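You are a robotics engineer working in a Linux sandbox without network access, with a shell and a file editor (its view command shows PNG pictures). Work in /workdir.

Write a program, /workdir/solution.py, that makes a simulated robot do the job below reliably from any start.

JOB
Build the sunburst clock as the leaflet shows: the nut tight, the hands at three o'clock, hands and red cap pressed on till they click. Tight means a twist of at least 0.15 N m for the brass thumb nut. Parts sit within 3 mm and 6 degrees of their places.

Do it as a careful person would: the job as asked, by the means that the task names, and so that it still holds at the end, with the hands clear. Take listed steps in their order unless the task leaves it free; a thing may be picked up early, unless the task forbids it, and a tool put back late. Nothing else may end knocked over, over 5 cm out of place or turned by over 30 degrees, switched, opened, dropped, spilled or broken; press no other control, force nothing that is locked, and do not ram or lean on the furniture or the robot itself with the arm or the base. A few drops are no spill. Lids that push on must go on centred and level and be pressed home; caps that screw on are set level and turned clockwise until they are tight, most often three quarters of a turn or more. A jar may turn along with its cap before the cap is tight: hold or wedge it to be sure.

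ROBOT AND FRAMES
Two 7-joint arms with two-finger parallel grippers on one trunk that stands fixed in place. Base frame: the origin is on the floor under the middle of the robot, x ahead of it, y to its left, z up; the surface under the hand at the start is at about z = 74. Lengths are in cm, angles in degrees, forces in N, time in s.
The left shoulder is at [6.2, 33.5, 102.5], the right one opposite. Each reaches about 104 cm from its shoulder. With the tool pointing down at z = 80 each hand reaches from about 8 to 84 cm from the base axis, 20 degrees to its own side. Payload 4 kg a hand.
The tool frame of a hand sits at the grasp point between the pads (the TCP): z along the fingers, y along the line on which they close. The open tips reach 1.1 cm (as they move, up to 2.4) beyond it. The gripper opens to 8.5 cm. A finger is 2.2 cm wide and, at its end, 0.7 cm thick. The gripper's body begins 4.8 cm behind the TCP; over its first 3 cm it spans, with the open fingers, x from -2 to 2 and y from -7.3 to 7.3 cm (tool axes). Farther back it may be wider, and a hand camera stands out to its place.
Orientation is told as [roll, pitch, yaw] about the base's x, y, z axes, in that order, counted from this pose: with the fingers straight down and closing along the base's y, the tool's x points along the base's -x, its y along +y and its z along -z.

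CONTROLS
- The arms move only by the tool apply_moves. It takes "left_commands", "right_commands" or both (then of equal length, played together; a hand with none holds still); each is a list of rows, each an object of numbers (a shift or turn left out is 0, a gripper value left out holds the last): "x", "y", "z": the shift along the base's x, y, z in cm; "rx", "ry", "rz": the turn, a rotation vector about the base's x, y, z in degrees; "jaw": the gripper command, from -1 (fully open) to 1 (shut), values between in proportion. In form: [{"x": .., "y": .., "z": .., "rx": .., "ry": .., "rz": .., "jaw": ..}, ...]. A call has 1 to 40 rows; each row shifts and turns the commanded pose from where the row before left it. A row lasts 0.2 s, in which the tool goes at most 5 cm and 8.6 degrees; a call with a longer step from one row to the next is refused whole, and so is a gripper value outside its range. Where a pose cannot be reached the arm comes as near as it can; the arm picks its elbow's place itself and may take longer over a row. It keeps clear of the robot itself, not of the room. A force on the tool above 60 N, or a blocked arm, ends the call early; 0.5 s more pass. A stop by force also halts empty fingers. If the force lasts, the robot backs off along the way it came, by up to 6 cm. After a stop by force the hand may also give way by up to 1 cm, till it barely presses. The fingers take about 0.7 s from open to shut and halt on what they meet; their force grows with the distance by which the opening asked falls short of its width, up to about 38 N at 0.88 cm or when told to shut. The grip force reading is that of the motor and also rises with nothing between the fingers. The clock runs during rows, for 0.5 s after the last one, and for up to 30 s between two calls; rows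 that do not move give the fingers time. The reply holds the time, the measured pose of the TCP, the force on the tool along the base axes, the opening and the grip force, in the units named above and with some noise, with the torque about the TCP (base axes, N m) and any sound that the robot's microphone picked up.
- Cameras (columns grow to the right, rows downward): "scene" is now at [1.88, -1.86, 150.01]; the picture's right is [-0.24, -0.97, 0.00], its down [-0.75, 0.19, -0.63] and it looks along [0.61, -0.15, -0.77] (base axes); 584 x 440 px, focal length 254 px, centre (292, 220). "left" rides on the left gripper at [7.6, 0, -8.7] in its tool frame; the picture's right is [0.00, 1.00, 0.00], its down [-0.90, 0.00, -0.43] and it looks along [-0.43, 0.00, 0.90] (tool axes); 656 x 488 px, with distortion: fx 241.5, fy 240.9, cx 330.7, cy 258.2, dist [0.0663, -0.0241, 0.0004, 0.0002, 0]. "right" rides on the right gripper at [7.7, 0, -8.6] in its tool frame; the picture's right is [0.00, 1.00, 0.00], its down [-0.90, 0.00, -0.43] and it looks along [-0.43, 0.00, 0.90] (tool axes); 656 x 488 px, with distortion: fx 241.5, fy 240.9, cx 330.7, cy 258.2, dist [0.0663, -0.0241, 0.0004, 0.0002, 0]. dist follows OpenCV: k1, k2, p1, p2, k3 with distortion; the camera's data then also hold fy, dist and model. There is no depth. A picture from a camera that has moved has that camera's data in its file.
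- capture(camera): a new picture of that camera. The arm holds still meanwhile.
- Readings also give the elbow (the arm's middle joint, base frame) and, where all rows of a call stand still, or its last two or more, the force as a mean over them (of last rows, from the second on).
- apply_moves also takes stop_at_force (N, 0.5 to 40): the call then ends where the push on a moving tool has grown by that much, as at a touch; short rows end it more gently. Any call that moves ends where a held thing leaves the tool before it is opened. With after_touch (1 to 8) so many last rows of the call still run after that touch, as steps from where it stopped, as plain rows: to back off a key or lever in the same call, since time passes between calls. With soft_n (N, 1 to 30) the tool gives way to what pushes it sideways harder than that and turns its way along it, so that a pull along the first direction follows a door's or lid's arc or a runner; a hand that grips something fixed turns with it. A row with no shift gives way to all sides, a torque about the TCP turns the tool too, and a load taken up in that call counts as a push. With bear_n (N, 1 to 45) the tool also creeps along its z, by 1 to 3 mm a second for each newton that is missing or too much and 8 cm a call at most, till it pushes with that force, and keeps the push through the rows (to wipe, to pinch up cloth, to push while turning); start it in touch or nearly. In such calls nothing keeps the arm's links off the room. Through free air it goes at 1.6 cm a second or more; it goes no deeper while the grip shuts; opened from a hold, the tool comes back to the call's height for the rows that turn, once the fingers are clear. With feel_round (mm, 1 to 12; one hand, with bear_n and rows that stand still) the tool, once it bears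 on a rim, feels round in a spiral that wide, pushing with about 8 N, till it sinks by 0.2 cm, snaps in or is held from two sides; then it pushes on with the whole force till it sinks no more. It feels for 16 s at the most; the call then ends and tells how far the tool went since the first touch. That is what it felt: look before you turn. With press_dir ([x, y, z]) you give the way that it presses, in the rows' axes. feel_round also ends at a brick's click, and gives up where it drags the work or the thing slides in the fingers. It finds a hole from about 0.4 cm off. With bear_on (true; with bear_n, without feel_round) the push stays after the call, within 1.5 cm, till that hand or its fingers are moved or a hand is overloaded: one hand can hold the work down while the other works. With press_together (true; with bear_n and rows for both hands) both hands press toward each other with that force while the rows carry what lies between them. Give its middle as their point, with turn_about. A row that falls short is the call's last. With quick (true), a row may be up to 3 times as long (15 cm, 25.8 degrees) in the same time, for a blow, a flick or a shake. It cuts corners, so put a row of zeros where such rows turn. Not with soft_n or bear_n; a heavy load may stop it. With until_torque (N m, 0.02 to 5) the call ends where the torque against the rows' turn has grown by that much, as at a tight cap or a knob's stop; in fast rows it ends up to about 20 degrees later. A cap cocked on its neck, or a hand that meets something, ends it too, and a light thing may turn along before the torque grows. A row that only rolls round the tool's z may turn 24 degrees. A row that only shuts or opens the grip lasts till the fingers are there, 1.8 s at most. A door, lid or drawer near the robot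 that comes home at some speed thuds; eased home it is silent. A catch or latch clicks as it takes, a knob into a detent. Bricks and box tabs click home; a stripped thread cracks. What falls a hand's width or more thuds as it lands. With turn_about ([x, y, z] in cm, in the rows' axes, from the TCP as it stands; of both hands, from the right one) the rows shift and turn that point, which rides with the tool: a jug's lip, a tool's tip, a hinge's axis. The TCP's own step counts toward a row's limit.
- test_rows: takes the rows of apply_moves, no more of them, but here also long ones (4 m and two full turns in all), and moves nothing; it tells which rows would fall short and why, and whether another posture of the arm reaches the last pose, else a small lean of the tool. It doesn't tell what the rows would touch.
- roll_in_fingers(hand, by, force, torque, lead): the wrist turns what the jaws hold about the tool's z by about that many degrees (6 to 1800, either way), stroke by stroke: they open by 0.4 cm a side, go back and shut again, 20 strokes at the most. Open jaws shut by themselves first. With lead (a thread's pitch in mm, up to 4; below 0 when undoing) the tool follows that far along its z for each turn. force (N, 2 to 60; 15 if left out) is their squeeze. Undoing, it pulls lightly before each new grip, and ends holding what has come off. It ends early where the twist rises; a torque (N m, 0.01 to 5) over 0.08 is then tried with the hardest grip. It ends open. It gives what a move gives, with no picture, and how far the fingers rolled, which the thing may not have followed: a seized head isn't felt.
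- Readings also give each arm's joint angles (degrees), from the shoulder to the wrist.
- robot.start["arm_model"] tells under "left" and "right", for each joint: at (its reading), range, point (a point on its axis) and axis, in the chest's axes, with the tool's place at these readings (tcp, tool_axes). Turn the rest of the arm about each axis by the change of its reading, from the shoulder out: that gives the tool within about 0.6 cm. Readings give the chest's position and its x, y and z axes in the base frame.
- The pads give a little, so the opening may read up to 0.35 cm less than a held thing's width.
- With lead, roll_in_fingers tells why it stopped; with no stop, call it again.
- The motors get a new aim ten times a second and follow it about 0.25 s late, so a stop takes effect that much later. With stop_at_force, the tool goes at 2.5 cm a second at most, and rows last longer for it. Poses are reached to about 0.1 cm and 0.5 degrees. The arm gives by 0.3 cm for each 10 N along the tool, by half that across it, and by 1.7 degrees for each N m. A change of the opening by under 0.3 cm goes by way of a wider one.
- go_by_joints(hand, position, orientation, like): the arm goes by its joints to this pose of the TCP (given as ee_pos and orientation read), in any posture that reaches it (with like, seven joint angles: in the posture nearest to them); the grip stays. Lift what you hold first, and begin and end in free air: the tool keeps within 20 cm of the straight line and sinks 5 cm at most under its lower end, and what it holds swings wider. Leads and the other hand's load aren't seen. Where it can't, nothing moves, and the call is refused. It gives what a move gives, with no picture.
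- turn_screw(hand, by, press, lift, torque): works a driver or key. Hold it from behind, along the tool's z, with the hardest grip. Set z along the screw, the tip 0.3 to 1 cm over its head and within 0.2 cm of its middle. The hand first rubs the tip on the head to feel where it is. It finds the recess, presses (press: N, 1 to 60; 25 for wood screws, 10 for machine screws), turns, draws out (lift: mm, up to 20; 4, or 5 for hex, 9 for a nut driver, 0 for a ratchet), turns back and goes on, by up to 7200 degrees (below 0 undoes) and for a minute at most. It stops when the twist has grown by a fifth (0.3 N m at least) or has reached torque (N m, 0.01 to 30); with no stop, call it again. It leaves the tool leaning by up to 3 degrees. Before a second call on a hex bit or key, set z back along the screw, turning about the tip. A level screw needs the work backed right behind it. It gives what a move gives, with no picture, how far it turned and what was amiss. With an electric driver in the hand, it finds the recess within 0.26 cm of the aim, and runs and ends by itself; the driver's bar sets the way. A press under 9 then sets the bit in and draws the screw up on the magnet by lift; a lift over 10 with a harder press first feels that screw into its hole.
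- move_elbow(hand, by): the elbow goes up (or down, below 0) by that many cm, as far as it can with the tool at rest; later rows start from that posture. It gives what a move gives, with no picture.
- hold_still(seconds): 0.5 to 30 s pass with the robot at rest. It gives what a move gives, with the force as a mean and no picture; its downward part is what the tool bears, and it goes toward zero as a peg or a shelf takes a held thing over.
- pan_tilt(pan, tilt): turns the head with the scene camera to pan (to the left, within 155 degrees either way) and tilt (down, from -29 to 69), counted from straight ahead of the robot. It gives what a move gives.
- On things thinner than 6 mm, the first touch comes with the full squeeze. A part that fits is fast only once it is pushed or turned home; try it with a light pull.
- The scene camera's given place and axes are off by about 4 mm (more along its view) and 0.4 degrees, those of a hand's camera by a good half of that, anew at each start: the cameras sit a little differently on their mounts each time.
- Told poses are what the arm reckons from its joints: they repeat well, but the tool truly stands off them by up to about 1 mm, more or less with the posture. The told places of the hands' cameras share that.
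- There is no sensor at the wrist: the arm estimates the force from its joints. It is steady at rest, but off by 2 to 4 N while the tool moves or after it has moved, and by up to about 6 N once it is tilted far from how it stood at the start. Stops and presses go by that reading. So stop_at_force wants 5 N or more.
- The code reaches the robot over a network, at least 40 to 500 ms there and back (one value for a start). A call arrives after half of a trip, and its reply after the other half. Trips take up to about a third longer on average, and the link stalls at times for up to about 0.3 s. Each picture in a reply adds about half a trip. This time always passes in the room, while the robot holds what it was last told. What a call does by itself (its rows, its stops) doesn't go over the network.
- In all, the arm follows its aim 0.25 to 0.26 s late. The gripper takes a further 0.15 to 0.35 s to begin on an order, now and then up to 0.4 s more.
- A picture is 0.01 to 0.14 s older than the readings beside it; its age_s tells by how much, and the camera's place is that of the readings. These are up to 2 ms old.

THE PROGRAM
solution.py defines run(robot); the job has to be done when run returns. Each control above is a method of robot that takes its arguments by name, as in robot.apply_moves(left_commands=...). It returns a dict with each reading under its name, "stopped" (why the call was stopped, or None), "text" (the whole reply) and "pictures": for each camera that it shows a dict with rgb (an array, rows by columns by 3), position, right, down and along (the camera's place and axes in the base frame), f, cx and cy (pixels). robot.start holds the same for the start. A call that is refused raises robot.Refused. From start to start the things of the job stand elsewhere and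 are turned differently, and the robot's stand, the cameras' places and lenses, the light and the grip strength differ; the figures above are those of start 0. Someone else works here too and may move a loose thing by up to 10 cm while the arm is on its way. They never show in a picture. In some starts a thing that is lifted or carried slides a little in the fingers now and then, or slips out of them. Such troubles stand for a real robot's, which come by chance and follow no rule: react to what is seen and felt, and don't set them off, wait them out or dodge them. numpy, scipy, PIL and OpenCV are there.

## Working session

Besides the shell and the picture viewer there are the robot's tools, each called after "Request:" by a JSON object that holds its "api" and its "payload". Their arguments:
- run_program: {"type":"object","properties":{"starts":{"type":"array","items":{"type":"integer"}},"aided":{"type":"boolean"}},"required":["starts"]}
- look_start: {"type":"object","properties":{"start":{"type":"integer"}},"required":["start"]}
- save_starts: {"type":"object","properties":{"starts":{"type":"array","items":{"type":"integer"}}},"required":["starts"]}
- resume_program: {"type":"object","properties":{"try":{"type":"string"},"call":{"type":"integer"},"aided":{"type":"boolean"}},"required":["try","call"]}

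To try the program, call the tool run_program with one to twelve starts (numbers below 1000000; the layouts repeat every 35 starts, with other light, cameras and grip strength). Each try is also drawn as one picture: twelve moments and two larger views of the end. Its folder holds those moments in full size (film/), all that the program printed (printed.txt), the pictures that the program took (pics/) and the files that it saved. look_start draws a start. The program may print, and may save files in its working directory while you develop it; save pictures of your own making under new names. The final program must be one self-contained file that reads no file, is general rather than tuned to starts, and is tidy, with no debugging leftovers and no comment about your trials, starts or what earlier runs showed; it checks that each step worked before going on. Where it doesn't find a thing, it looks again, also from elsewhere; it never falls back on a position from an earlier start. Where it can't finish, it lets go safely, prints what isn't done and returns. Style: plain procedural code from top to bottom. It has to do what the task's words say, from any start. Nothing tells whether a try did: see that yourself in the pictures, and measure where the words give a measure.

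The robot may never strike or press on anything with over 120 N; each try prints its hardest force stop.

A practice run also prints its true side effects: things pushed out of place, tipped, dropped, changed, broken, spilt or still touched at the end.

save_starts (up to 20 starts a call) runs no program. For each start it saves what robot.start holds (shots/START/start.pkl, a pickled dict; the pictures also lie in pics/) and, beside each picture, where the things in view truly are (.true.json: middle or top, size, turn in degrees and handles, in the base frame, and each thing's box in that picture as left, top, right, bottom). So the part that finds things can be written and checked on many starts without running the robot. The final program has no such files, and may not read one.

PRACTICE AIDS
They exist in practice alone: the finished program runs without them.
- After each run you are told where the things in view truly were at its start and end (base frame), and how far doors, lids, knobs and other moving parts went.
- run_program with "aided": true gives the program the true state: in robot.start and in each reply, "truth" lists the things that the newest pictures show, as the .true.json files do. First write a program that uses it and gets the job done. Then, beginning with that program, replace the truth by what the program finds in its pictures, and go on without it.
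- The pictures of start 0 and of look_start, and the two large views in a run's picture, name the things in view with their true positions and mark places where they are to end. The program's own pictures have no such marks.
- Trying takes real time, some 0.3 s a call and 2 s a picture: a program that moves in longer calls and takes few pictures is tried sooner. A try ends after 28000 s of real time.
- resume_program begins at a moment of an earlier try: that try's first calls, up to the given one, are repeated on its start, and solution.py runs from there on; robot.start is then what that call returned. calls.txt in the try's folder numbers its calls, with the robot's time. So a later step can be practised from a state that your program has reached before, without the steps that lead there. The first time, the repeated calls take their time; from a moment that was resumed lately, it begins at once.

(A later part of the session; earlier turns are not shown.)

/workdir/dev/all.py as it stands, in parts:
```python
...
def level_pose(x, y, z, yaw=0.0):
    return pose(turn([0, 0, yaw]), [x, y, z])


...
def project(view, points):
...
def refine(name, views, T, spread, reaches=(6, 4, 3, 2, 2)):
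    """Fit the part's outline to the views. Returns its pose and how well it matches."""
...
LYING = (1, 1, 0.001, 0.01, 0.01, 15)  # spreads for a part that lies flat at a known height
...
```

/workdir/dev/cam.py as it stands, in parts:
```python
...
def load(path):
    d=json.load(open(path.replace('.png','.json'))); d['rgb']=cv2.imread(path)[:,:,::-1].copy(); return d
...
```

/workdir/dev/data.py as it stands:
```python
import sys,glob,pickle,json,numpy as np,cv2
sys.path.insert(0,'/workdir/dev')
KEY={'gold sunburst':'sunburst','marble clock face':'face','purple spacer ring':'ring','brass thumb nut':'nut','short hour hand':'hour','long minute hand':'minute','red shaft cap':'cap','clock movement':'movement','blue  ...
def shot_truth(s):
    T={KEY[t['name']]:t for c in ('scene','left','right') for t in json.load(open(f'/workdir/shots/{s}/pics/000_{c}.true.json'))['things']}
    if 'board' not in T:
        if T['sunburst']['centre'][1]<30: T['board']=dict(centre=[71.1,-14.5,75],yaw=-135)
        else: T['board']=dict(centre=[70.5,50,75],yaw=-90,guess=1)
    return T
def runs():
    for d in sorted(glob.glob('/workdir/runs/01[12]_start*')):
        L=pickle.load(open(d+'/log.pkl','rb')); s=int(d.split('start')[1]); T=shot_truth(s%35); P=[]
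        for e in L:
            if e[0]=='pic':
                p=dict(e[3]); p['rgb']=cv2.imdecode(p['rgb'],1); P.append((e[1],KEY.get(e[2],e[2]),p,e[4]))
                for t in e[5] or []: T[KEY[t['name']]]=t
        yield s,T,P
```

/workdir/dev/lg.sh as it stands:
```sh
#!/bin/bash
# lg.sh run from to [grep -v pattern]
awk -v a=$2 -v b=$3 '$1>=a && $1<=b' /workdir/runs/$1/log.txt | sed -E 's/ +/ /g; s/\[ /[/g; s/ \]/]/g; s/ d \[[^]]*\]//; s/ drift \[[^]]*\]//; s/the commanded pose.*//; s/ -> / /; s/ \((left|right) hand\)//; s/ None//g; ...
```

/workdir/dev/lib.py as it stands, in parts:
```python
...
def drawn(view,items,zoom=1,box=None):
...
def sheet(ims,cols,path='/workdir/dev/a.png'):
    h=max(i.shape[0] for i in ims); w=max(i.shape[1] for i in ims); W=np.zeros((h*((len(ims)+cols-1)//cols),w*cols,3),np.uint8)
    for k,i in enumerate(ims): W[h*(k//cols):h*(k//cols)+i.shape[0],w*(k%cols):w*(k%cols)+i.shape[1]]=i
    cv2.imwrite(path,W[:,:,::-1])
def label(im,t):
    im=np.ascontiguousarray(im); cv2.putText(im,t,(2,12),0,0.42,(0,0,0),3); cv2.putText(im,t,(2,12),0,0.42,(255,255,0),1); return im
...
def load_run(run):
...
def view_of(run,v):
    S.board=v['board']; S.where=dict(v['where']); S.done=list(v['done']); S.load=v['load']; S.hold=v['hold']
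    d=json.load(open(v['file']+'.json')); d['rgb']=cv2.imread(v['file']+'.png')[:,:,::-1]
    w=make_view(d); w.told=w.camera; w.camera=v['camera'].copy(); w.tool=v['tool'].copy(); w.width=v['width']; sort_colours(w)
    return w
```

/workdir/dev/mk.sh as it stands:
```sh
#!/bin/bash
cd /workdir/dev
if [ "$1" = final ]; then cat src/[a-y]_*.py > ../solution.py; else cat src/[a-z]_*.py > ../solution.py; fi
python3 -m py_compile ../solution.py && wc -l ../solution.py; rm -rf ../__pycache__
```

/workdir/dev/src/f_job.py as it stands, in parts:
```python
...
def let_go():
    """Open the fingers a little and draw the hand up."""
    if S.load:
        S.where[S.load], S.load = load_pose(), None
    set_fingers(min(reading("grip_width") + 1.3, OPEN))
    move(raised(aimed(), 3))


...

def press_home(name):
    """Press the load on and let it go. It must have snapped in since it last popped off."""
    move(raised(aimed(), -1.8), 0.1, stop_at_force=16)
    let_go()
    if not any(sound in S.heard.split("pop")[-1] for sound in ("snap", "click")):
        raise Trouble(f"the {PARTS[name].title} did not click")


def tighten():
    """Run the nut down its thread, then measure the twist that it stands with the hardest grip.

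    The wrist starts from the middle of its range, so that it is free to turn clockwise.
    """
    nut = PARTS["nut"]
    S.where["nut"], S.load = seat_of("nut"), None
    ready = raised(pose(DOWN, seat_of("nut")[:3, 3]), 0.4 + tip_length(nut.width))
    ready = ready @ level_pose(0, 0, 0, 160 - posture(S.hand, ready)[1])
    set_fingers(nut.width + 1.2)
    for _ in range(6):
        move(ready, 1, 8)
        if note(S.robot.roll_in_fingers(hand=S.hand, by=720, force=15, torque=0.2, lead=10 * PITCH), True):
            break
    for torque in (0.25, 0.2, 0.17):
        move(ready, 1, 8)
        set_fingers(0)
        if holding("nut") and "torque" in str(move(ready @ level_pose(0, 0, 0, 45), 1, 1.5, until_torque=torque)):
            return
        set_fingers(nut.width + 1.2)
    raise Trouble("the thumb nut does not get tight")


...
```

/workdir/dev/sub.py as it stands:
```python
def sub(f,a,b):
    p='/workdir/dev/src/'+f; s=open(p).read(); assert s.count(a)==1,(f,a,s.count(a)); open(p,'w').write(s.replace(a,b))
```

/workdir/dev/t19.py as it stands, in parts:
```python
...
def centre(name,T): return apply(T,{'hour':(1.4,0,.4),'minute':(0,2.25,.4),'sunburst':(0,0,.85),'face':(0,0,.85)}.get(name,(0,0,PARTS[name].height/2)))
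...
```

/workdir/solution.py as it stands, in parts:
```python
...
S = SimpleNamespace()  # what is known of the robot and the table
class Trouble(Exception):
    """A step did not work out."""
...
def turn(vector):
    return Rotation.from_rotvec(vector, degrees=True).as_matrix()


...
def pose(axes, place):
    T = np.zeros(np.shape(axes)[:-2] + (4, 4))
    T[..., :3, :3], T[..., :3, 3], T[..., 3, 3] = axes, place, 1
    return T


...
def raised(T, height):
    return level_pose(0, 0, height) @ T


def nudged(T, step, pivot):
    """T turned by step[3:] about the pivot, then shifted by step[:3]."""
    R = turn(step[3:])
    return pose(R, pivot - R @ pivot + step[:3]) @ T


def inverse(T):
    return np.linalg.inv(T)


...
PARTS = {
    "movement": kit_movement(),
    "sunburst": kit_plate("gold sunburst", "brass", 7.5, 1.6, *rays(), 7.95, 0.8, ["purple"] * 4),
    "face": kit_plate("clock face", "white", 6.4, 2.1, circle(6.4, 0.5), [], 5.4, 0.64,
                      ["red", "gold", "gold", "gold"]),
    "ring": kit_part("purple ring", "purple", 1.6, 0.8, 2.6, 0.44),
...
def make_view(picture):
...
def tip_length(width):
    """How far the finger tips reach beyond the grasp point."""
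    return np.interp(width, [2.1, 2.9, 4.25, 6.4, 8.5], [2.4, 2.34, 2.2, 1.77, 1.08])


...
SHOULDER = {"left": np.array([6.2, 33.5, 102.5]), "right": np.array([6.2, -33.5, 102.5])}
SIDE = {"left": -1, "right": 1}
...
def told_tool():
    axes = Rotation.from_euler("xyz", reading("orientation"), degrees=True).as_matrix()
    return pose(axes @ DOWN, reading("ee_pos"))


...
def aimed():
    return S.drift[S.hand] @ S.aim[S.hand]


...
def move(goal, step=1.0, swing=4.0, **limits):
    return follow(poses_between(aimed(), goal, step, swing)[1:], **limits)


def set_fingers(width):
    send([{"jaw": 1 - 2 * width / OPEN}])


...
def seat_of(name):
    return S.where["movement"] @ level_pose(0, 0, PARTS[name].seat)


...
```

```bash
cd /workdir && dev/lg.sh 031_start70 272 345 | cut -c1-150 | grep -v "recover\|bring"; echo; dev/lg.sh 031_start34 259 300 | cut -c1-150 | grep -v "recover\|bring"
```

```text
272 741 TROUBLE drop hour 8.1 from the shaft, up 4.3
274 744 TROUBLE the hour hand slipped out of the fingers
282 759 measure [61.56 -12.18 75.28] y150.3 t0.6 | true [61.5, -12.5, 75.2] 151.0 0 err [0.06 0.32 0.08] q 0.59
282 759 plan right lean 0 roll 310 seat
287 771 take_hold w 1.59 q 0.85
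289 774 check_load [59.39 -11.46 75.41] y150.6 t0.7 | true [59.3, -11.9, 75.4] 152.0 1 err [0.09 0.44 0.01] q 0.78 h [-0.03 0.03 2.67]
292 789 check_load [71.28 -16.74 82.61] y-137.0 t0.1 | true [71.3, -17.0, 82.6] -136.0 2 err [-0.02 0.26 0.01] q 0.76 h [-0.05 0.04 2.7]
294 793 lower gap 0.03 z 80.08
295 793 check_load [71.48 -16.72 80.46] y-136.6 t0.1 | true [71.4, -17.0, 80.5] -136.0 2 err [0.08 0.28 -0.04] q 0.38 h [-0.09 0.06 2.71]
297 795 ~ apply row 7: force snap [72.52, -15.99, 82.08] F [0.6, 4.5, 1.9] M [-0.28, 0.09, 0.16] w 1.59
297 797 lower gap 1.19 z 79.34
297 797 press_home hour
298 797 ~ apply row 18: force [72.56, -15.97, 81.6] F [0.3, 3.4, 2.0] M [-0.07, -0.02, 0.19] w 1.59
299 801 ~ apply pop [72.44, -16.11, 81.5] F [1.4, 0.0, 0.6] M [-0.02, 0.23, 0.11] w 2.89
300 804 TROUBLE the hour hand did not click
326 854 survey {'hour': [0.0, 2.0]}
332 867 measure [71.47 -16.77 79.59] y-136.9 t0.0 | true [71.5, -16.9, 79.7] -135.0 4 err [-0.03 0.13 -0.11] q 0.53
332 867 plan right lean 0 roll 73 seat
337 878 take_hold w 1.59 q 0.50
338 878 check_load [71.74 -16.81 79.6] y-122.8 t0.1 | true [71.7, -17.1, 79.7] -124.0 8 err [0.04 0.29 -0.1] q 0.29 h [0.02 0.02 2.67]
339 881 lower gap -0.04 z 80.01
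340 881 check_load [71.38 -16.79 80.41] y-136.2 t0.2 | true [71.4, -17.1, 80.5] -138.0 8 err [-0.02 0.31 -0.09] q 0.38 h [0.01 0.06 2.66]
342 882 ~ apply row 8: force [72.56, -15.82, 81.86] F [0.3, 3.7, 2.2] M [-0.03, 0.18, 0.16] w 1.59
342 884 lower gap 1.02 z 79.17
342 884 press_home hour
343 884 ~ apply row 15: force [72.57, -15.82, 81.85] F [-0.5, 3.9, 2.1] M [-0.11, 0.13, 0.15] w 1.59
345 891 TROUBLE the hour hand did not click

259 709 TROUBLE drop hour 5.4 from the shaft, up 7.3
261 712 TROUBLE the hour hand slipped out of the fingers
269 728 measure [66.26 -17.85 77.8] y-143.7 t0.0 | true [66.3, -17.8, 77.8] -144.0 0 err [-0.04 -0.05 -0.] q 0.67
269 728 plan right lean 0 roll 321 seat
274 741 take_hold w 1.6 q 0.65
275 741 check_load [66.18 -17.72 77.8] y-149.4 t0.0 | true [66.2, -17.7, 77.8] -147.0 8 err [-0.02 -0.02 -0.] q 0.47 h [0.01 -0.03 2.71]
277 745 check_load [71.46 -16.88 82.64] y-134.8 t0.2 | true [71.4, -16.9, 82.6] -132.0 8 err [0.06 0.02 0.04] q 0.79 h [-0.01 -0.01 2.72]
279 749 lower gap -0.03 z 80.02
280 749 check_load [71.46 -16.91 80.42] y-134.3 t0.2 | true [71.5, -17.0, 80.4] -132.0 8 err [-0.04 0.09 0.02] q 0.63 h [0.02 0.03 2.71]
282 751 ~ apply row 7: force [72.52, -15.95, 81.94] F [0.1, -2.1, 1.9] M [0.47, 0.11, -0.11] w 1.6
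282 753 lower gap 1.08 z 79.23
282 753 press_home hour
283 753 ~ apply row 15: force [72.49, -15.96, 81.88] F [0.8, -2.1, 2.3] M [0.41, 0.21, -0.17] w 1.6
285 760 TROUBLE the hour hand did not click
299 788 measure [71.53 -16.97 79.75] y-129.2 t0.0 | true [71.5, -17.0, 79.7] -129.0 5 err [0.03 0.03 0.05] q 0.47
299 788 plan right lean 0 roll 66 seat
```

```bash
cd /workdir/dev && cat > t24.py <<'E'
from lib import *
cases=[('031_start29','ring',203),('031_start31','ring',180),('031_start32','nut',232),('031_start33','cap',395),('031_start34','cap',420),('031_start84','nut',224),('031_start30','nut',236),('027_start70','hour',570)]
if __name__=='__main__':
  ims=[]
  for run,n,c in cases:
    V=[v for v in load_run(run) if v['call']>c]; t0=[v['truth'][n] for v in V if n in v['truth']][0]
    V=[v for v in V if n in v['truth'] and v['truth'][n]['centre']==t0['centre'] or n in v['truth'] and np.linalg.norm(np.subtract(v['truth'][n]['centre'],t0['centre']))<0.3]
    V=sorted(V,key=lambda v:np.linalg.norm(v['camera'][:3,3]-t0['centre']))
    pick=[]
    for v in V:
        if all(np.linalg.norm(v['camera'][:3,3]-p['camera'][:3,3])>6 for p in pick): pick.append(v)
    for v in (pick*3)[:3]:
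        w=view_of(run,v); u=project(w,np.array(t0['centre'])); d=np.linalg.norm(w.camera[:3,3]-t0['centre']); h=3.2*w.focal[0]/d
        ims.append(label(cv2.resize(drawn(w,[],200/(2*h),(u[0]-h,u[1]-h,u[0]+h,u[1]+h)),(200,200)),'%s %s t%s d%.0f'%(run[-2:],n,t0['tilt'],d)))
  sheet(ims,6)
E
python3 t24.py
```

```text
(no output)
```

View /workdir/dev/a.png

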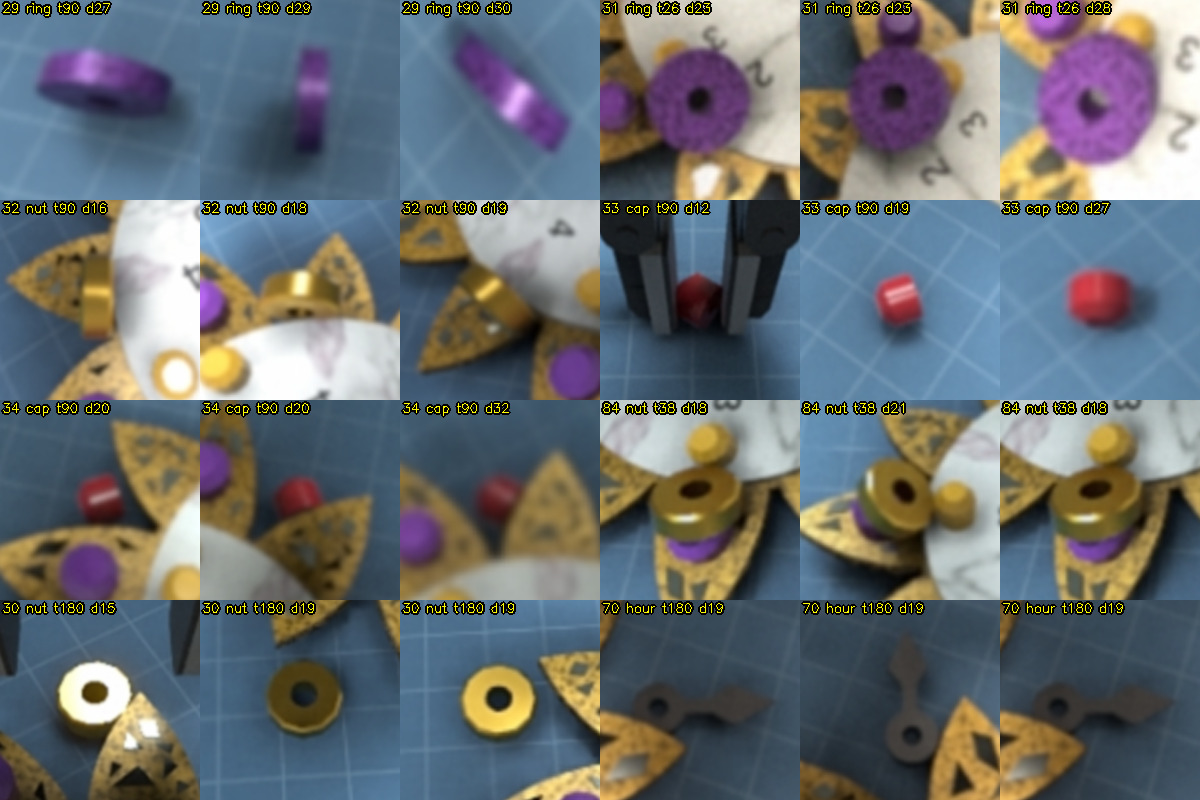

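```bash
cd /workdir && grep -l "pop" runs/*/log.txt; echo; for r in runs/025_start{2,4,6}/ runs/026_start{17,18}/ runs/029_start145/; do grep -B2 -A2 "press_home" $r/log.txt | grep "~" | sed -E 's/ +/ /g' | cut -c1-130; echo; done; python3 - <<'E'
import glob,re,numpy as np,collections
z=collections.defaultdict(list)
for f in sorted(glob.glob('/workdir/runs/02[56]_*/log.txt')):
    L=open(f).read().split('\n')
    for i,l in enumerate(L):
        if 'press_home' in l:
            n=l.split()[-1]; a=[x for x in L[i-3:i] if '~' in x]; b=[x for x in L[i+1:i+3] if '~' in x]
            g=lambda x:eval(re.search(r'\[[^\]]*\]',x).group(0))[2]
            z[n].append((round(g(a[-1])-g(b[0]),2) if a and b else None,'L' if any('snap' in x for x in a) else 'P'))
for n in z: print(n,' '.join('%s%s'%(k,d) for d,k in z[n]))
E
```

```text
runs/016_start4/log.txt
runs/026_start21/log.txt
runs/026_start26/log.txt
runs/031_start34/log.txt
runs/031_start70/log.txt

251 667 ~ apply row 7 (right hand): force snap [72.41, -16.09, 81.97] F [-1.6, 0.1, -0.3] M [0.07, -0.08, -0.04] w 1.6
252 669 ~ apply row 13 (right hand): force None [72.39, -16.09, 81.97] F [-2.4, -1.0, 0.4] M [0.18, -0.13, -0.11] w 1.6
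279 721 ~ apply row 7 (right hand): force snap [72.41, -16.02, 82.83] F [0.0, 0.2, -1.2] M [-0.12, -0.03, -0.12] w 1.6
280 723 ~ apply row 14 (right hand): force None [72.43, -16.01, 82.83] F [-1.2, -0.7, -0.7] M [0.18, -0.16, -0.13] w 1.6
321 800 ~ apply row 9 (right hand): force None [72.53, -16.04, 83.92] F [-1.7, -0.6, 1.0] M [0.13, -0.12, -0.03] w 1.44
322 802 ~ apply row 14 (right hand): force snap [72.5, -16.03, 83.8] F [-2.5, -1.1, -0.1] M [0.16, -0.31, -0.11] w 1.44

208 653 ~ apply row 6 (right hand): force snap [72.57, -16.03, 82.13] F [0.9, 0.1, 1.4] M [-0.08, 0.03, 0.01] w 1.6
209 655 ~ apply row 13 (right hand): force None [72.53, -16.04, 82.13] F [-0.1, -0.2, 0.5] M [0.04, -0.07, 0.14] w 1.6
236 712 ~ apply row 7 (right hand): force snap [72.5, -15.98, 82.88] F [0.0, -0.4, 1.0] M [0.13, 0.04, 0.08] w 1.6
237 715 ~ apply row 15 (right hand): force None [72.52, -15.97, 82.88] F [-0.2, 0.4, 0.6] M [-0.06, 0.06, 0.0] w 1.6
261 767 ~ apply row 8 (right hand): force None [72.6, -15.97, 83.85] F [0.2, 0.7, 1.1] M [-0.09, 0.01, 0.16] w 1.44
262 770 ~ apply row 15 (right hand): force snap [72.59, -15.95, 83.73] F [1.0, -0.3, 1.5] M [-0.02, 0.26, -0.03] w 1.44

201 619 ~ apply row 7 (right hand): force snap [72.46, -15.89, 82.05] F [-1.0, -0.9, 0.6] M [0.23, -0.18, 0.01] w 1.61
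202 621 ~ apply row 14 (right hand): force None [72.45, -15.9, 82.05] F [-2.2, -0.7, 1.7] M [0.08, -0.28, -0.01] w 1.61
229 678 ~ apply row 7 (right hand): force snap [72.53, -15.94, 82.89] F [-0.3, -1.1, 1.2] M [0.12, -0.06, 0.02] w 1.61
230 680 ~ apply row 13 (right hand): force None [72.54, -15.94, 82.89] F [-0.4, -2.1, 2.2] M [0.18, 0.03, 0.0] w 1.61
254 732 ~ apply row 8 (right hand): force None [72.56, -15.95, 83.85] F [0.2, -1.7, 0.9] M [0.23, -0.17, -0.1] w 1.47
255 734 ~ apply row 14 (right hand): force snap [72.52, -15.9, 83.7] F [-1.8, 0.1, 1.6] M [-0.09, -0.49, -0.02] w 1.47

189 558 ~ apply row 7 (left hand): force snap [62.51, 40.02, 81.96] F [-0.4, -0.7, 1.4] M [0.21, -0.01, -0.06] w 1.6
190 560 ~ apply row 12 (left hand): force None [62.47, 40.02, 81.96] F [-0.9, -0.4, 1.8] M [0.16, 0.06, -0.06] w 1.6
217 612 ~ apply row 7 (left hand): force snap [62.44, 39.97, 82.89] F [0.1, -0.8, 1.0] M [0.09, 0.02, 0.05] w 1.6
218 614 ~ apply row 12 (left hand): force None [62.48, 39.97, 82.89] F [-0.8, -0.9, 1.3] M [0.11, -0.07, 0.1] w 1.6
242 660 ~ apply row 8 (left hand): force None [62.57, 39.96, 83.82] F [-0.1, -1.2, 0.6] M [0.08, 0.16, 0.12] w 1.44
243 663 ~ apply row 12 (left hand): force snap [62.52, 39.98, 83.67] F [0.0, -0.5, -0.2] M [0.0, 0.18, 0.11] w 1.44

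259 706 ~ apply row 7 (right hand): force snap [72.45, -15.87, 82.04] F [0.0, 0.7, -0.2] M [-0.08, 0.05, 0.04] w 1.6
260 708 ~ apply row 13 (right hand): force None [72.45, -15.88, 82.04] F [-0.3, 0.8, 0.2] M [0.04, 0.0, -0.02] w 1.6
290 769 ~ apply row 6 (right hand): force snap [72.45, -15.97, 82.91] F [0.2, -1.0, 1.4] M [0.24, -0.1, -0.03] w 1.56
291 771 ~ apply row 15 (right hand): force None [72.46, -15.97, 82.91] F [-0.2, -1.2, 1.4] M [0.04, -0.08, -0.06] w 1.56
315 821 ~ apply row 9 (right hand): force None [72.46, -15.9, 83.83] F [-0.2, 0.0, 1.3] M [0.03, -0.14, 0.08] w 1.48
316 823 ~ apply row 15 (right hand): force snap [72.49, -15.88, 83.73] F [-1.1, -0.6, 0.9] M [-0.02, -0.04, -0.08] w 1.48

162 519 ~ apply row 7 (left hand): force snap [67.49, 40.1, 81.96] F [-0.5, 1.9, 0.6] M [-0.34, 0.04, 0.02] w 1.6
163 521 ~ apply row 12 (left hand): force None [67.48, 40.1, 81.96] F [-1.3, 2.8, -0.1] M [-0.48, 0.03, -0.02] w 1.6
190 574 ~ apply row 7 (left hand): force snap [67.5, 40.02, 82.91] F [1.5, 1.5, -0.6] M [-0.23, 0.24, -0.19] w 1.6
191 576 ~ apply row 12 (left hand): force None [67.49, 40.02, 82.91] F [0.9, 0.3, 1.0] M [-0.08, 0.17, -0.14] w 1.6
215 624 ~ apply row 8 (left hand): force snap [67.5, 40.01, 83.8] F [0.5, 2.5, -1.3] M [-0.35, 0.09, -0.06] w 1.45
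216 626 ~ apply row 14 (left hand): force None [67.51, 40.01, 83.8] F [0.9, 1.3, 0.5] M [-0.19, 0.22, -0.11] w 1.45

press_home L0.0 L0.01 P0.12 L0.0 L0.0 L0.01 L0.01 L0.0 L0.01 L0.0 L0.01 L0.09 L0.02 L0.0 P0.11 L0.0 L0.0 P0.13 L0.0 L0.0 P0.12 L0.0 L0.0 P0.12 L0.0 L0.0 P0.15 L0.01 L0.0 P0.11 L0.0 L0.0 P0.14 L0.0 L0.0 P0.12 L0.0 L0.0 P0.15 L0.0 L0.0 P0.1 L0.0 L0.0 P0.1 L0.04 L0.29 P0.33 L0.43 L0.02 P0.33 L0.01 L0.0 P0.13 L0.0 L0.0 L0.0 L0.01 L0.01 P0.12 L0.0 L0.0 P0.14 L0.42 L0.01 P0.4 P0.05 L0.0 L0.0 P0.09 L0.65 L0.39 P0.41
```

```bash
cd /workdir && for r in 026_start21 026_start26 031_start34; do echo == $r; grep -B7 -A6 " pop\|pop " runs/$r/log.txt | sed -E 's/ +/ /g; s/\[ /[/g; s/ \]/]/g; s/ \((left|right) hand\)//; s/ d \[[^]]*\]//; s/ err \[[^]]*\]//' | cut -c1-140 | head -22; done
```

```text
== 026_start21
242 783 check_load -> [71.43 -16.91 82.61] yaw -134.4 tilt 0.2 | true [71.4, -16.9, 82.6] -136.0 0 q 0.74 h [-0.04 0.02 2.62]
244 788 lower -> gap 0.03 z 80.08
245 788 check_load -> [71.46 -16.85 80.49] yaw -135.0 tilt 0.3 | true [71.4, -16.9, 80.5] -136.0 0 q 0.57 h [-0.08 0.03 2.63]
247 790 ~ apply row 7: force snap [72.47, -15.95, 81.97] F [-2.1, 1.4, -0.1] M [-0.07, -0.15, 0.17] w 1.56
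247 793 lower -> gap 1.21 z 79.36
247 793 press_home
248 793 ~ apply row 18: force None [72.52, -15.91, 81.54] F [-2.7, 2.0, 0.7] M [-0.03, -0.2, 0.15] w 1.56
249 797 ~ apply None pop [72.46, -15.96, 81.51] F [-1.4, 2.0, -0.1] M [-0.29, -0.12, 0.22] w 2.89
256 816 is_seated -> True [71.44 -16.97 79.65] yaw -135.0 tilt 0.0 | true [71.5, -17.0, 79.7] -136.0 2 q 0.69
256 816 bring minute True
262 829 measure -> [45.39 -20.63 75.2] yaw 146.7 tilt 0.0 | true [45.3, -20.2, 75.2] 146.0 0 q 0.72
262 829 plan -> right lean 0 roll 67 seat
267 841 take_hold -> w 1.6 q 0.82 drift [0.01 0.03 -0.01]
268 841 check_load -> [45.42 -20.6 75.18] yaw 145.9 tilt 0.0 | true [45.4, -20.2, 75.2] 146.0 2 q 0.68 h [-0.03 -0. 2.64]
== 026_start26
231 623 check_load -> [62.19 38.75 82.66] yaw -90.6 tilt 0.1 | true [62.3, 38.6, 82.7] -91.0 0 q 0.86 h [-0.09 0.02 2.68]
233 628 lower -> gap 0.03 z 80.08
234 628 check_load -> [62.38 38.78 80.45] yaw -90.8 tilt 0.1 | true [62.5, 38.6, 80.5] -91.0 0 q 0.64 h [-0.1 0. 2.69]
236 629 ~ apply row 7: force snap [62.46, 40.02, 81.97] F [-0.3, 0.4, 1.7] M [0.02, -0.02, 0.03] w 1.6
236 631 lower -> gap 1.15 z 79.30
236 631 press_home
237 631 ~ apply row 16: force None [62.5, 40.02, 81.55] F [-1.3, 0.6, 1.2] M [-0.04, -0.1, 0.06] w 1.6
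238 635 ~ apply None pop [62.49, 39.97, 81.52] F [-1.8, 0.1, -0.1] M [0.03, -0.3, 0.03] w 2.88
245 648 is_seated -> True [62.4 38.67 79.73] yaw -88.9 tilt 0.0 | true [62.5, 38.6, 79.7] -90.0 4 q 0.66
245 648 bring minute True
251 661 measure -> [50.93 13.29 75.2] yaw 37.3 tilt 0.0 | true [51.0, 13.2, 75.2] 37.0 0 q 0.77
251 661 plan -> left lean 0 roll 72 seat
256 670 take_hold -> w 1.56 q 0.82 drift [0.19 -0.01 0.]
257 670 check_load -> [50.98 13.24 75.18] yaw 36.9 tilt 0.1 | true [51.1, 13.2, 75.2] 36.0 1 q 0.71 h [-0.07 0.03 2.71]
== 031_start34
364 908 check_load -> [59.19 -26.71 75.18] yaw -105.2 tilt 0.0 | true [59.1, -26.6, 75.2] -106.0 0 q 0.76 h [-0.02 0.01 2.61]
366 913 check_load -> [73.95 -17.47 82.65] yaw -135.2 tilt 0.1 | true [74.0, -17.6, 82.7] -136.0 0 q 0.56 h [-0.03 0.01 2.63]
368 917 lower -> gap -0.01 z 80.94
369 917 check_load -> [74.03 -17.52 81.32] yaw -135.0 tilt 0.1 | true [74.1, -17.6, 81.4] -136.0 0 q 0.46 h [-0.01 0.03 2.64]
371 919 ~ apply row 7: force snap [72.48, -15.96, 82.9] F [-1.7, -0.6, 0.3] M [0.07, 0.0, -0.05] w 1.6
371 921 lower -> gap 1.20 z 80.25
371 921 press_home minute
372 921 ~ apply row 20: force pop [72.57, -16.0, 82.51] F [-2.2, 0.1, -0.1] M [-0.04, 0.05, -0.19] w 1.6
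374 929 TROUBLE the minute hand did not click
374 929 recover
376 932 bring minute True
388 957 measure -> [74.08 -17.48 80.73] yaw -133.8 tilt 0.0 | true [74.1, -17.6, 80.7] -135.0 3 q 0.54
388 957 plan -> right lean 0 roll 121 seat
393 967 take_hold -> w 1.6 q 0.55 drift [0.01 0.03 0.01]
```

```bash
cd /workdir/dev && python3 - <<'E'
from sub import sub
s=open('src/f_job.py').read()
old=s[s.index('def press_home(name):'):s.index('def tighten')]
sub('f_job.py',old,'''def has_clicked():
    """Whether the part being mounted has snapped in since it last popped off."""
    return any(sound in S.heard.split("pop")[-1] for sound in ("snap", "click"))


def press_home(name):
    """Press the load on till it clicks and let it go. If it is not fast then, press on its top."""
    if not has_clicked():
        move(raised(aimed(), -1.8), 0.1, stop_at_force=16)
    let_go()
    if not has_clicked():
        top = raised(seat_of(name), PARTS[name].height + tip_length(0.9))[:3, 3]
        onto = pose(aimed()[:3, :3], top)
        set_fingers(0.9)
        move(raised(onto, 2))
        move(raised(onto, -1.2), 0.15, stop_at_force=16)
        move(raised(onto, 3))
    if not has_clicked():
        raise Trouble(f"the {PARTS[name].title} did not click")


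''')
E
cat > mkresume.sh <<'E'
#!/bin/bash
# mkresume.sh RUN CALL 'python body' : logger build whose run() restores the state kept in RUN and runs the body
cd /workdir/dev; ./mk.sh >/dev/null
python3 - "$1" "$2" "$3" <<'P'
import sys,pickle,re,textwrap,numpy as np
run,call,body=sys.argv[1],int(sys.argv[2]),sys.argv[3]
V=pickle.load(open(f'/workdir/runs/{run}/views.pkl','rb')); v=[v for v in V if v['call']<=call][-1]
import json
lens={}
st=dict(board=v['board'].tolist(),where={k:T.tolist() for k,T in v['where'].items()},done=v['done'],hand=v['hand'])
L=open(f'/workdir/runs/{run}/log.txt').read()
cal={}
for m in re.finditer(r'calibrate -> (\w+) bias (\[.*?\]) (\S+) mount (\[.*?\]) (\[.*?\])',L):
    f=lambda s:[float(x) for x in s.strip('[]').split()]
    cal[m[1]]=(f(m[2]),float(m[3]),f(m[4]),f(m[5]))
open('/workdir/solution.py','a').write(f'''
def _run(robot):
    st={st!r}; cal={cal!r}
    vars(S).update(robot=robot, reply=robot.start, where={{k:np.array(T) for k,T in st['where'].items()}}, done=st['done'], failed=[], troubles=0, load=None, heard="", aim={{}}, lens={{}}, mount={{}}, bias={{}}, drift={{}},board=np.array(st['board']),upturned=set())
    for S.hand in SIDE:
        pic=robot.capture(camera=S.hand)["pictures"][S.hand]
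        S.lens[S.hand] = inverse(told_tool()) @ make_view(pic).camera
        S.bias[S.hand] = S.drift[S.hand] = np.eye(4); S.aim[S.hand] = told_tool()
        if S.hand in cal:
            b,y,mp,mr=cal[S.hand]; S.bias[S.hand]=S.drift[S.hand]=nudged(np.eye(4),np.r_[b,0,0,y],S.board[:3,3]); S.mount[S.hand]=pose(turn(mr),mp)
    S.main=min(SIDE, key=lambda hand: np.linalg.norm(S.board[:3, 3] - SHOULDER[hand])); S.hand=st['hand']
'''+textwrap.indent(body,'    ')+'\n')
P
python3 -m py_compile ../solution.py; rm -rf ../__pycache__
E
chmod +x mkresume.sh; ./mkresume.sh 031_start70 299 'S.heard="snap pop"
press_home("hour")
print(S.heard, is_seated("hour",look_at_clock("hour")))'
```

```text
(no output)
```

Request:
{"api": "resume_program", "payload": {"try": "031_start70", "call": 299, "aided": true}}

```text
start 70: the program ran to its end; ended at 835 s after 15 calls; force stops 0; side effects: none; picture: runs/032_start70/film.png
truly, at the start (base frame, cm): gold sunburst middle [95.5, 4.7, 75.7], turned -52.0 degrees; marble clock face middle [62.2, -37.1, 75.7], turned 148.0 degrees; purple spacer ring middle [45.7, -18.7, 75.2], turned -41.0 degrees; brass thumb nut middle [44.1, -36.9, 75.2], turned 71.0 degrees; short hour hand middle [54.6, -16.7, 75.2], turned -58.0 degrees; long minute hand middle [47.6, -27.0, 75.2], turned -135.0 degrees; red shaft cap middle [39.1, -23.3, 75.4], turned -47.0 degrees
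truly, at the end (base frame, cm): gold sunburst middle [72.6, -16.0, 77.3], turned -137.0 degrees; marble clock face middle [72.5, -15.9, 77.8], turned -137.0 degrees; purple spacer ring middle [72.5, -15.9, 77.8], turned -87.0 degrees; brass thumb nut middle [72.5, -15.9, 78.7], turned 52.0 degrees; short hour hand middle [71.5, -16.9, 79.8], turned -136.0 degrees; long minute hand middle [47.6, -27.1, 75.2], turned -135.0 degrees; clock movement middle [72.5, -15.9, 78.3], turned -135.0 degrees; blue project board middle [71.1, -14.5, 75.0], turned -135.0 degrees; clock leaflet middle [87.8, -41.2, 87.3], turned -138.0 degrees
snap popsnap True
done ['sunburst', 'face', 'ring', 'nut'] t 835 cpu 1 calls 15
```

```bash
cd /workdir && dev/lg.sh $(ls runs | tail -1) 0 99
```

```text
 2 802 press_home hour
 8 814 ~ apply row 23: force snap [72.53, -15.92, 82.64] F [-0.4, 0.8, 2.2] M [-0.18, 0.17, 0.04] w 1.0
 15 835 is_seated True [71.5 -16.74 79.79] y-136.8 t0.0 | true [71.5, -16.9, 79.8] -136.0 0 err [-0. 0.16 -0.01] q 0.49
```

```bash
cd /workdir/dev && ./mk.sh final; ./lg.sh 031_start33 395 425 | cut -c1-150 | grep -v "recover\|bring"; cat > t25.py <<'E'
from lib import *
ims=[]
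def on_side(name,centre,yaw,floor):
    p=PARTS[name]; R=turn([0,0,yaw])@turn([0,90,0])
    return pose(R,np.r_[centre[:2],floor+p.radius]-R@[0,0,p.height/2])
for run,lo,hi in (('031_start33',395,416),('031_start34',420,432),('031_start33',385,394)):
    V=[v for v in load_run(run) if lo<v['call']<=hi and 'cap' in v['truth']]
    for v in V:
        t=v['truth']['cap']; w=view_of(run,v); c=np.array(t['centre']); u=project(w,c); d=np.linalg.norm(w.camera[:3,3]-c); h=1.5*w.focal[0]/d
        up=refine('cap',[w],level_pose(*c[:2],c[2]-0.6 if v['load'] else 74.8),LYING)[1]
        fits=[refine('cap',[w],on_side('cap',c,a,c[2]-.75 if v['load'] else 74.8),LYING) for a in range(0,360,30)]
        print(run,v['call'],t['tilt'],t['yaw'],'d%.0f up %.2f side'%(d,up),' '.join('%.0f:%.2f'%(np.degrees(np.arctan2(T[1,2],T[0,2])),q) for T,q in sorted(fits,key=lambda f:-f[1])[:5]))
        im=cv2.resize(drawn(w,[],200/(2*h),(u[0]-h,u[1]-h,u[0]+h,u[1]+h)),(200,200))
        ims.append(label((255*(im/255)**0.7).astype(np.uint8),'%s %d t%s d%.0f'%(run[-2:],v['call'],t['tilt'],d)))
sheet(ims,6)
E
python3 t25.py
```

```text
1294 ../solution.py
395 1047 TROUBLE drop cap 8.5 from the shaft, up 5.7
397 1049 TROUBLE the red cap slipped out of the fingers
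405 1064 measure [49.29 25.7 75.4] y-90.0 t0.0 | true [49.4, 25.7, 75.6] -126.0 90 err [-0.11 0. -0.2] q 0.67
405 1064 plan left lean 0 roll 80 seat
410 1075 take_hold w 1.6 q 0.51
411 1075 check_load [49.42 25.67 75.39] y-89.9 t0.0 | true [49.4, 25.7, 75.5] -124.0 90 err [0.02 -0.03 -0.11] q 0.64 h [-0.02 0.04 2.59]
413 1080 check_load [62.68 39.9 82.82] y-90.4 t0.0 | true [62.6, 39.9, 83.0] -124.0 90 err [0.08 -0. -0.18] q 0.50 h [-0. 0.05 2.6]
415 1082 ~ apply row 6: force [62.52, 40.01, 84.32] F [-0.2, -1.5, 0.9] M [0.17, 0.08, 0.09] w 1.6
415 1085 lower gap 1.78 z 81.71
416 1085 ~ apply row 3: it sank and bears again, or is held from two sides [63.02, 40.56, 83.7] F [0.2, 1.0, 0.7] M [0.0, -0.05, -0.03] w 1.6
417 1092 ~ apply row 5: force [63.01, 40.56, 83.71] F [0.5, 0.3, 0.5] M [0.12, 0.03, 0.02] w 1.6
417 1094 lower gap 1.17 z 81.10
417 1094 press_home cap
418 1094 ~ apply row 12: force [63.06, 40.58, 83.69] F [-0.8, 0.3, 1.3] M [0.06, 0.22, -0.09] w 1.6
420 1100 TROUBLE the red cap did not click
031_start33 402 90 -126.0 d27 up 0.81 side -37:0.94 -132:0.94 -44:0.93 -143:0.93 145:0.92
031_start33 405 90 -126.0 d19 up 0.72 side -33:0.93 -35:0.93 -30:0.93 153:0.81 157:0.80
031_start33 408 90 -126.0 d15 up 0.51 side -39:0.74 -27:0.67 -20:0.66 146:0.63 137:0.62
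031_start33 411 90 -124.0 d13 up 0.49 side -34:0.74 142:0.73 -38:0.73 143:0.72 145:0.70
031_start33 413 90 -124.0 d13 up 0.43 side -132:0.64 -38:0.64 -136:0.63 -37:0.63 141:0.61
031_start34 427 90 -13.0 d23 up 0.60 side -104:0.74 -89:0.65 -165:0.64 -177:0.64 79:0.64
031_start34 430 90 -13.0 d20 up 0.65 side -99:0.80 67:0.80 -91:0.75 -105:0.74 86:0.72
031_start33 388 0 138.0 d19 up 0.75 side 177:0.84 -5:0.84 -157:0.83 -25:0.83 22:0.82
031_start33 391 0 138.0 d15 up 0.85 side -93:0.77 -118:0.76 138:0.75 179:0.74 128:0.73
031_start33 394 0 138.0 d13 up 0.92 side -120:0.86 -130:0.84 -97:0.84 63:0.82 84:0.80
```

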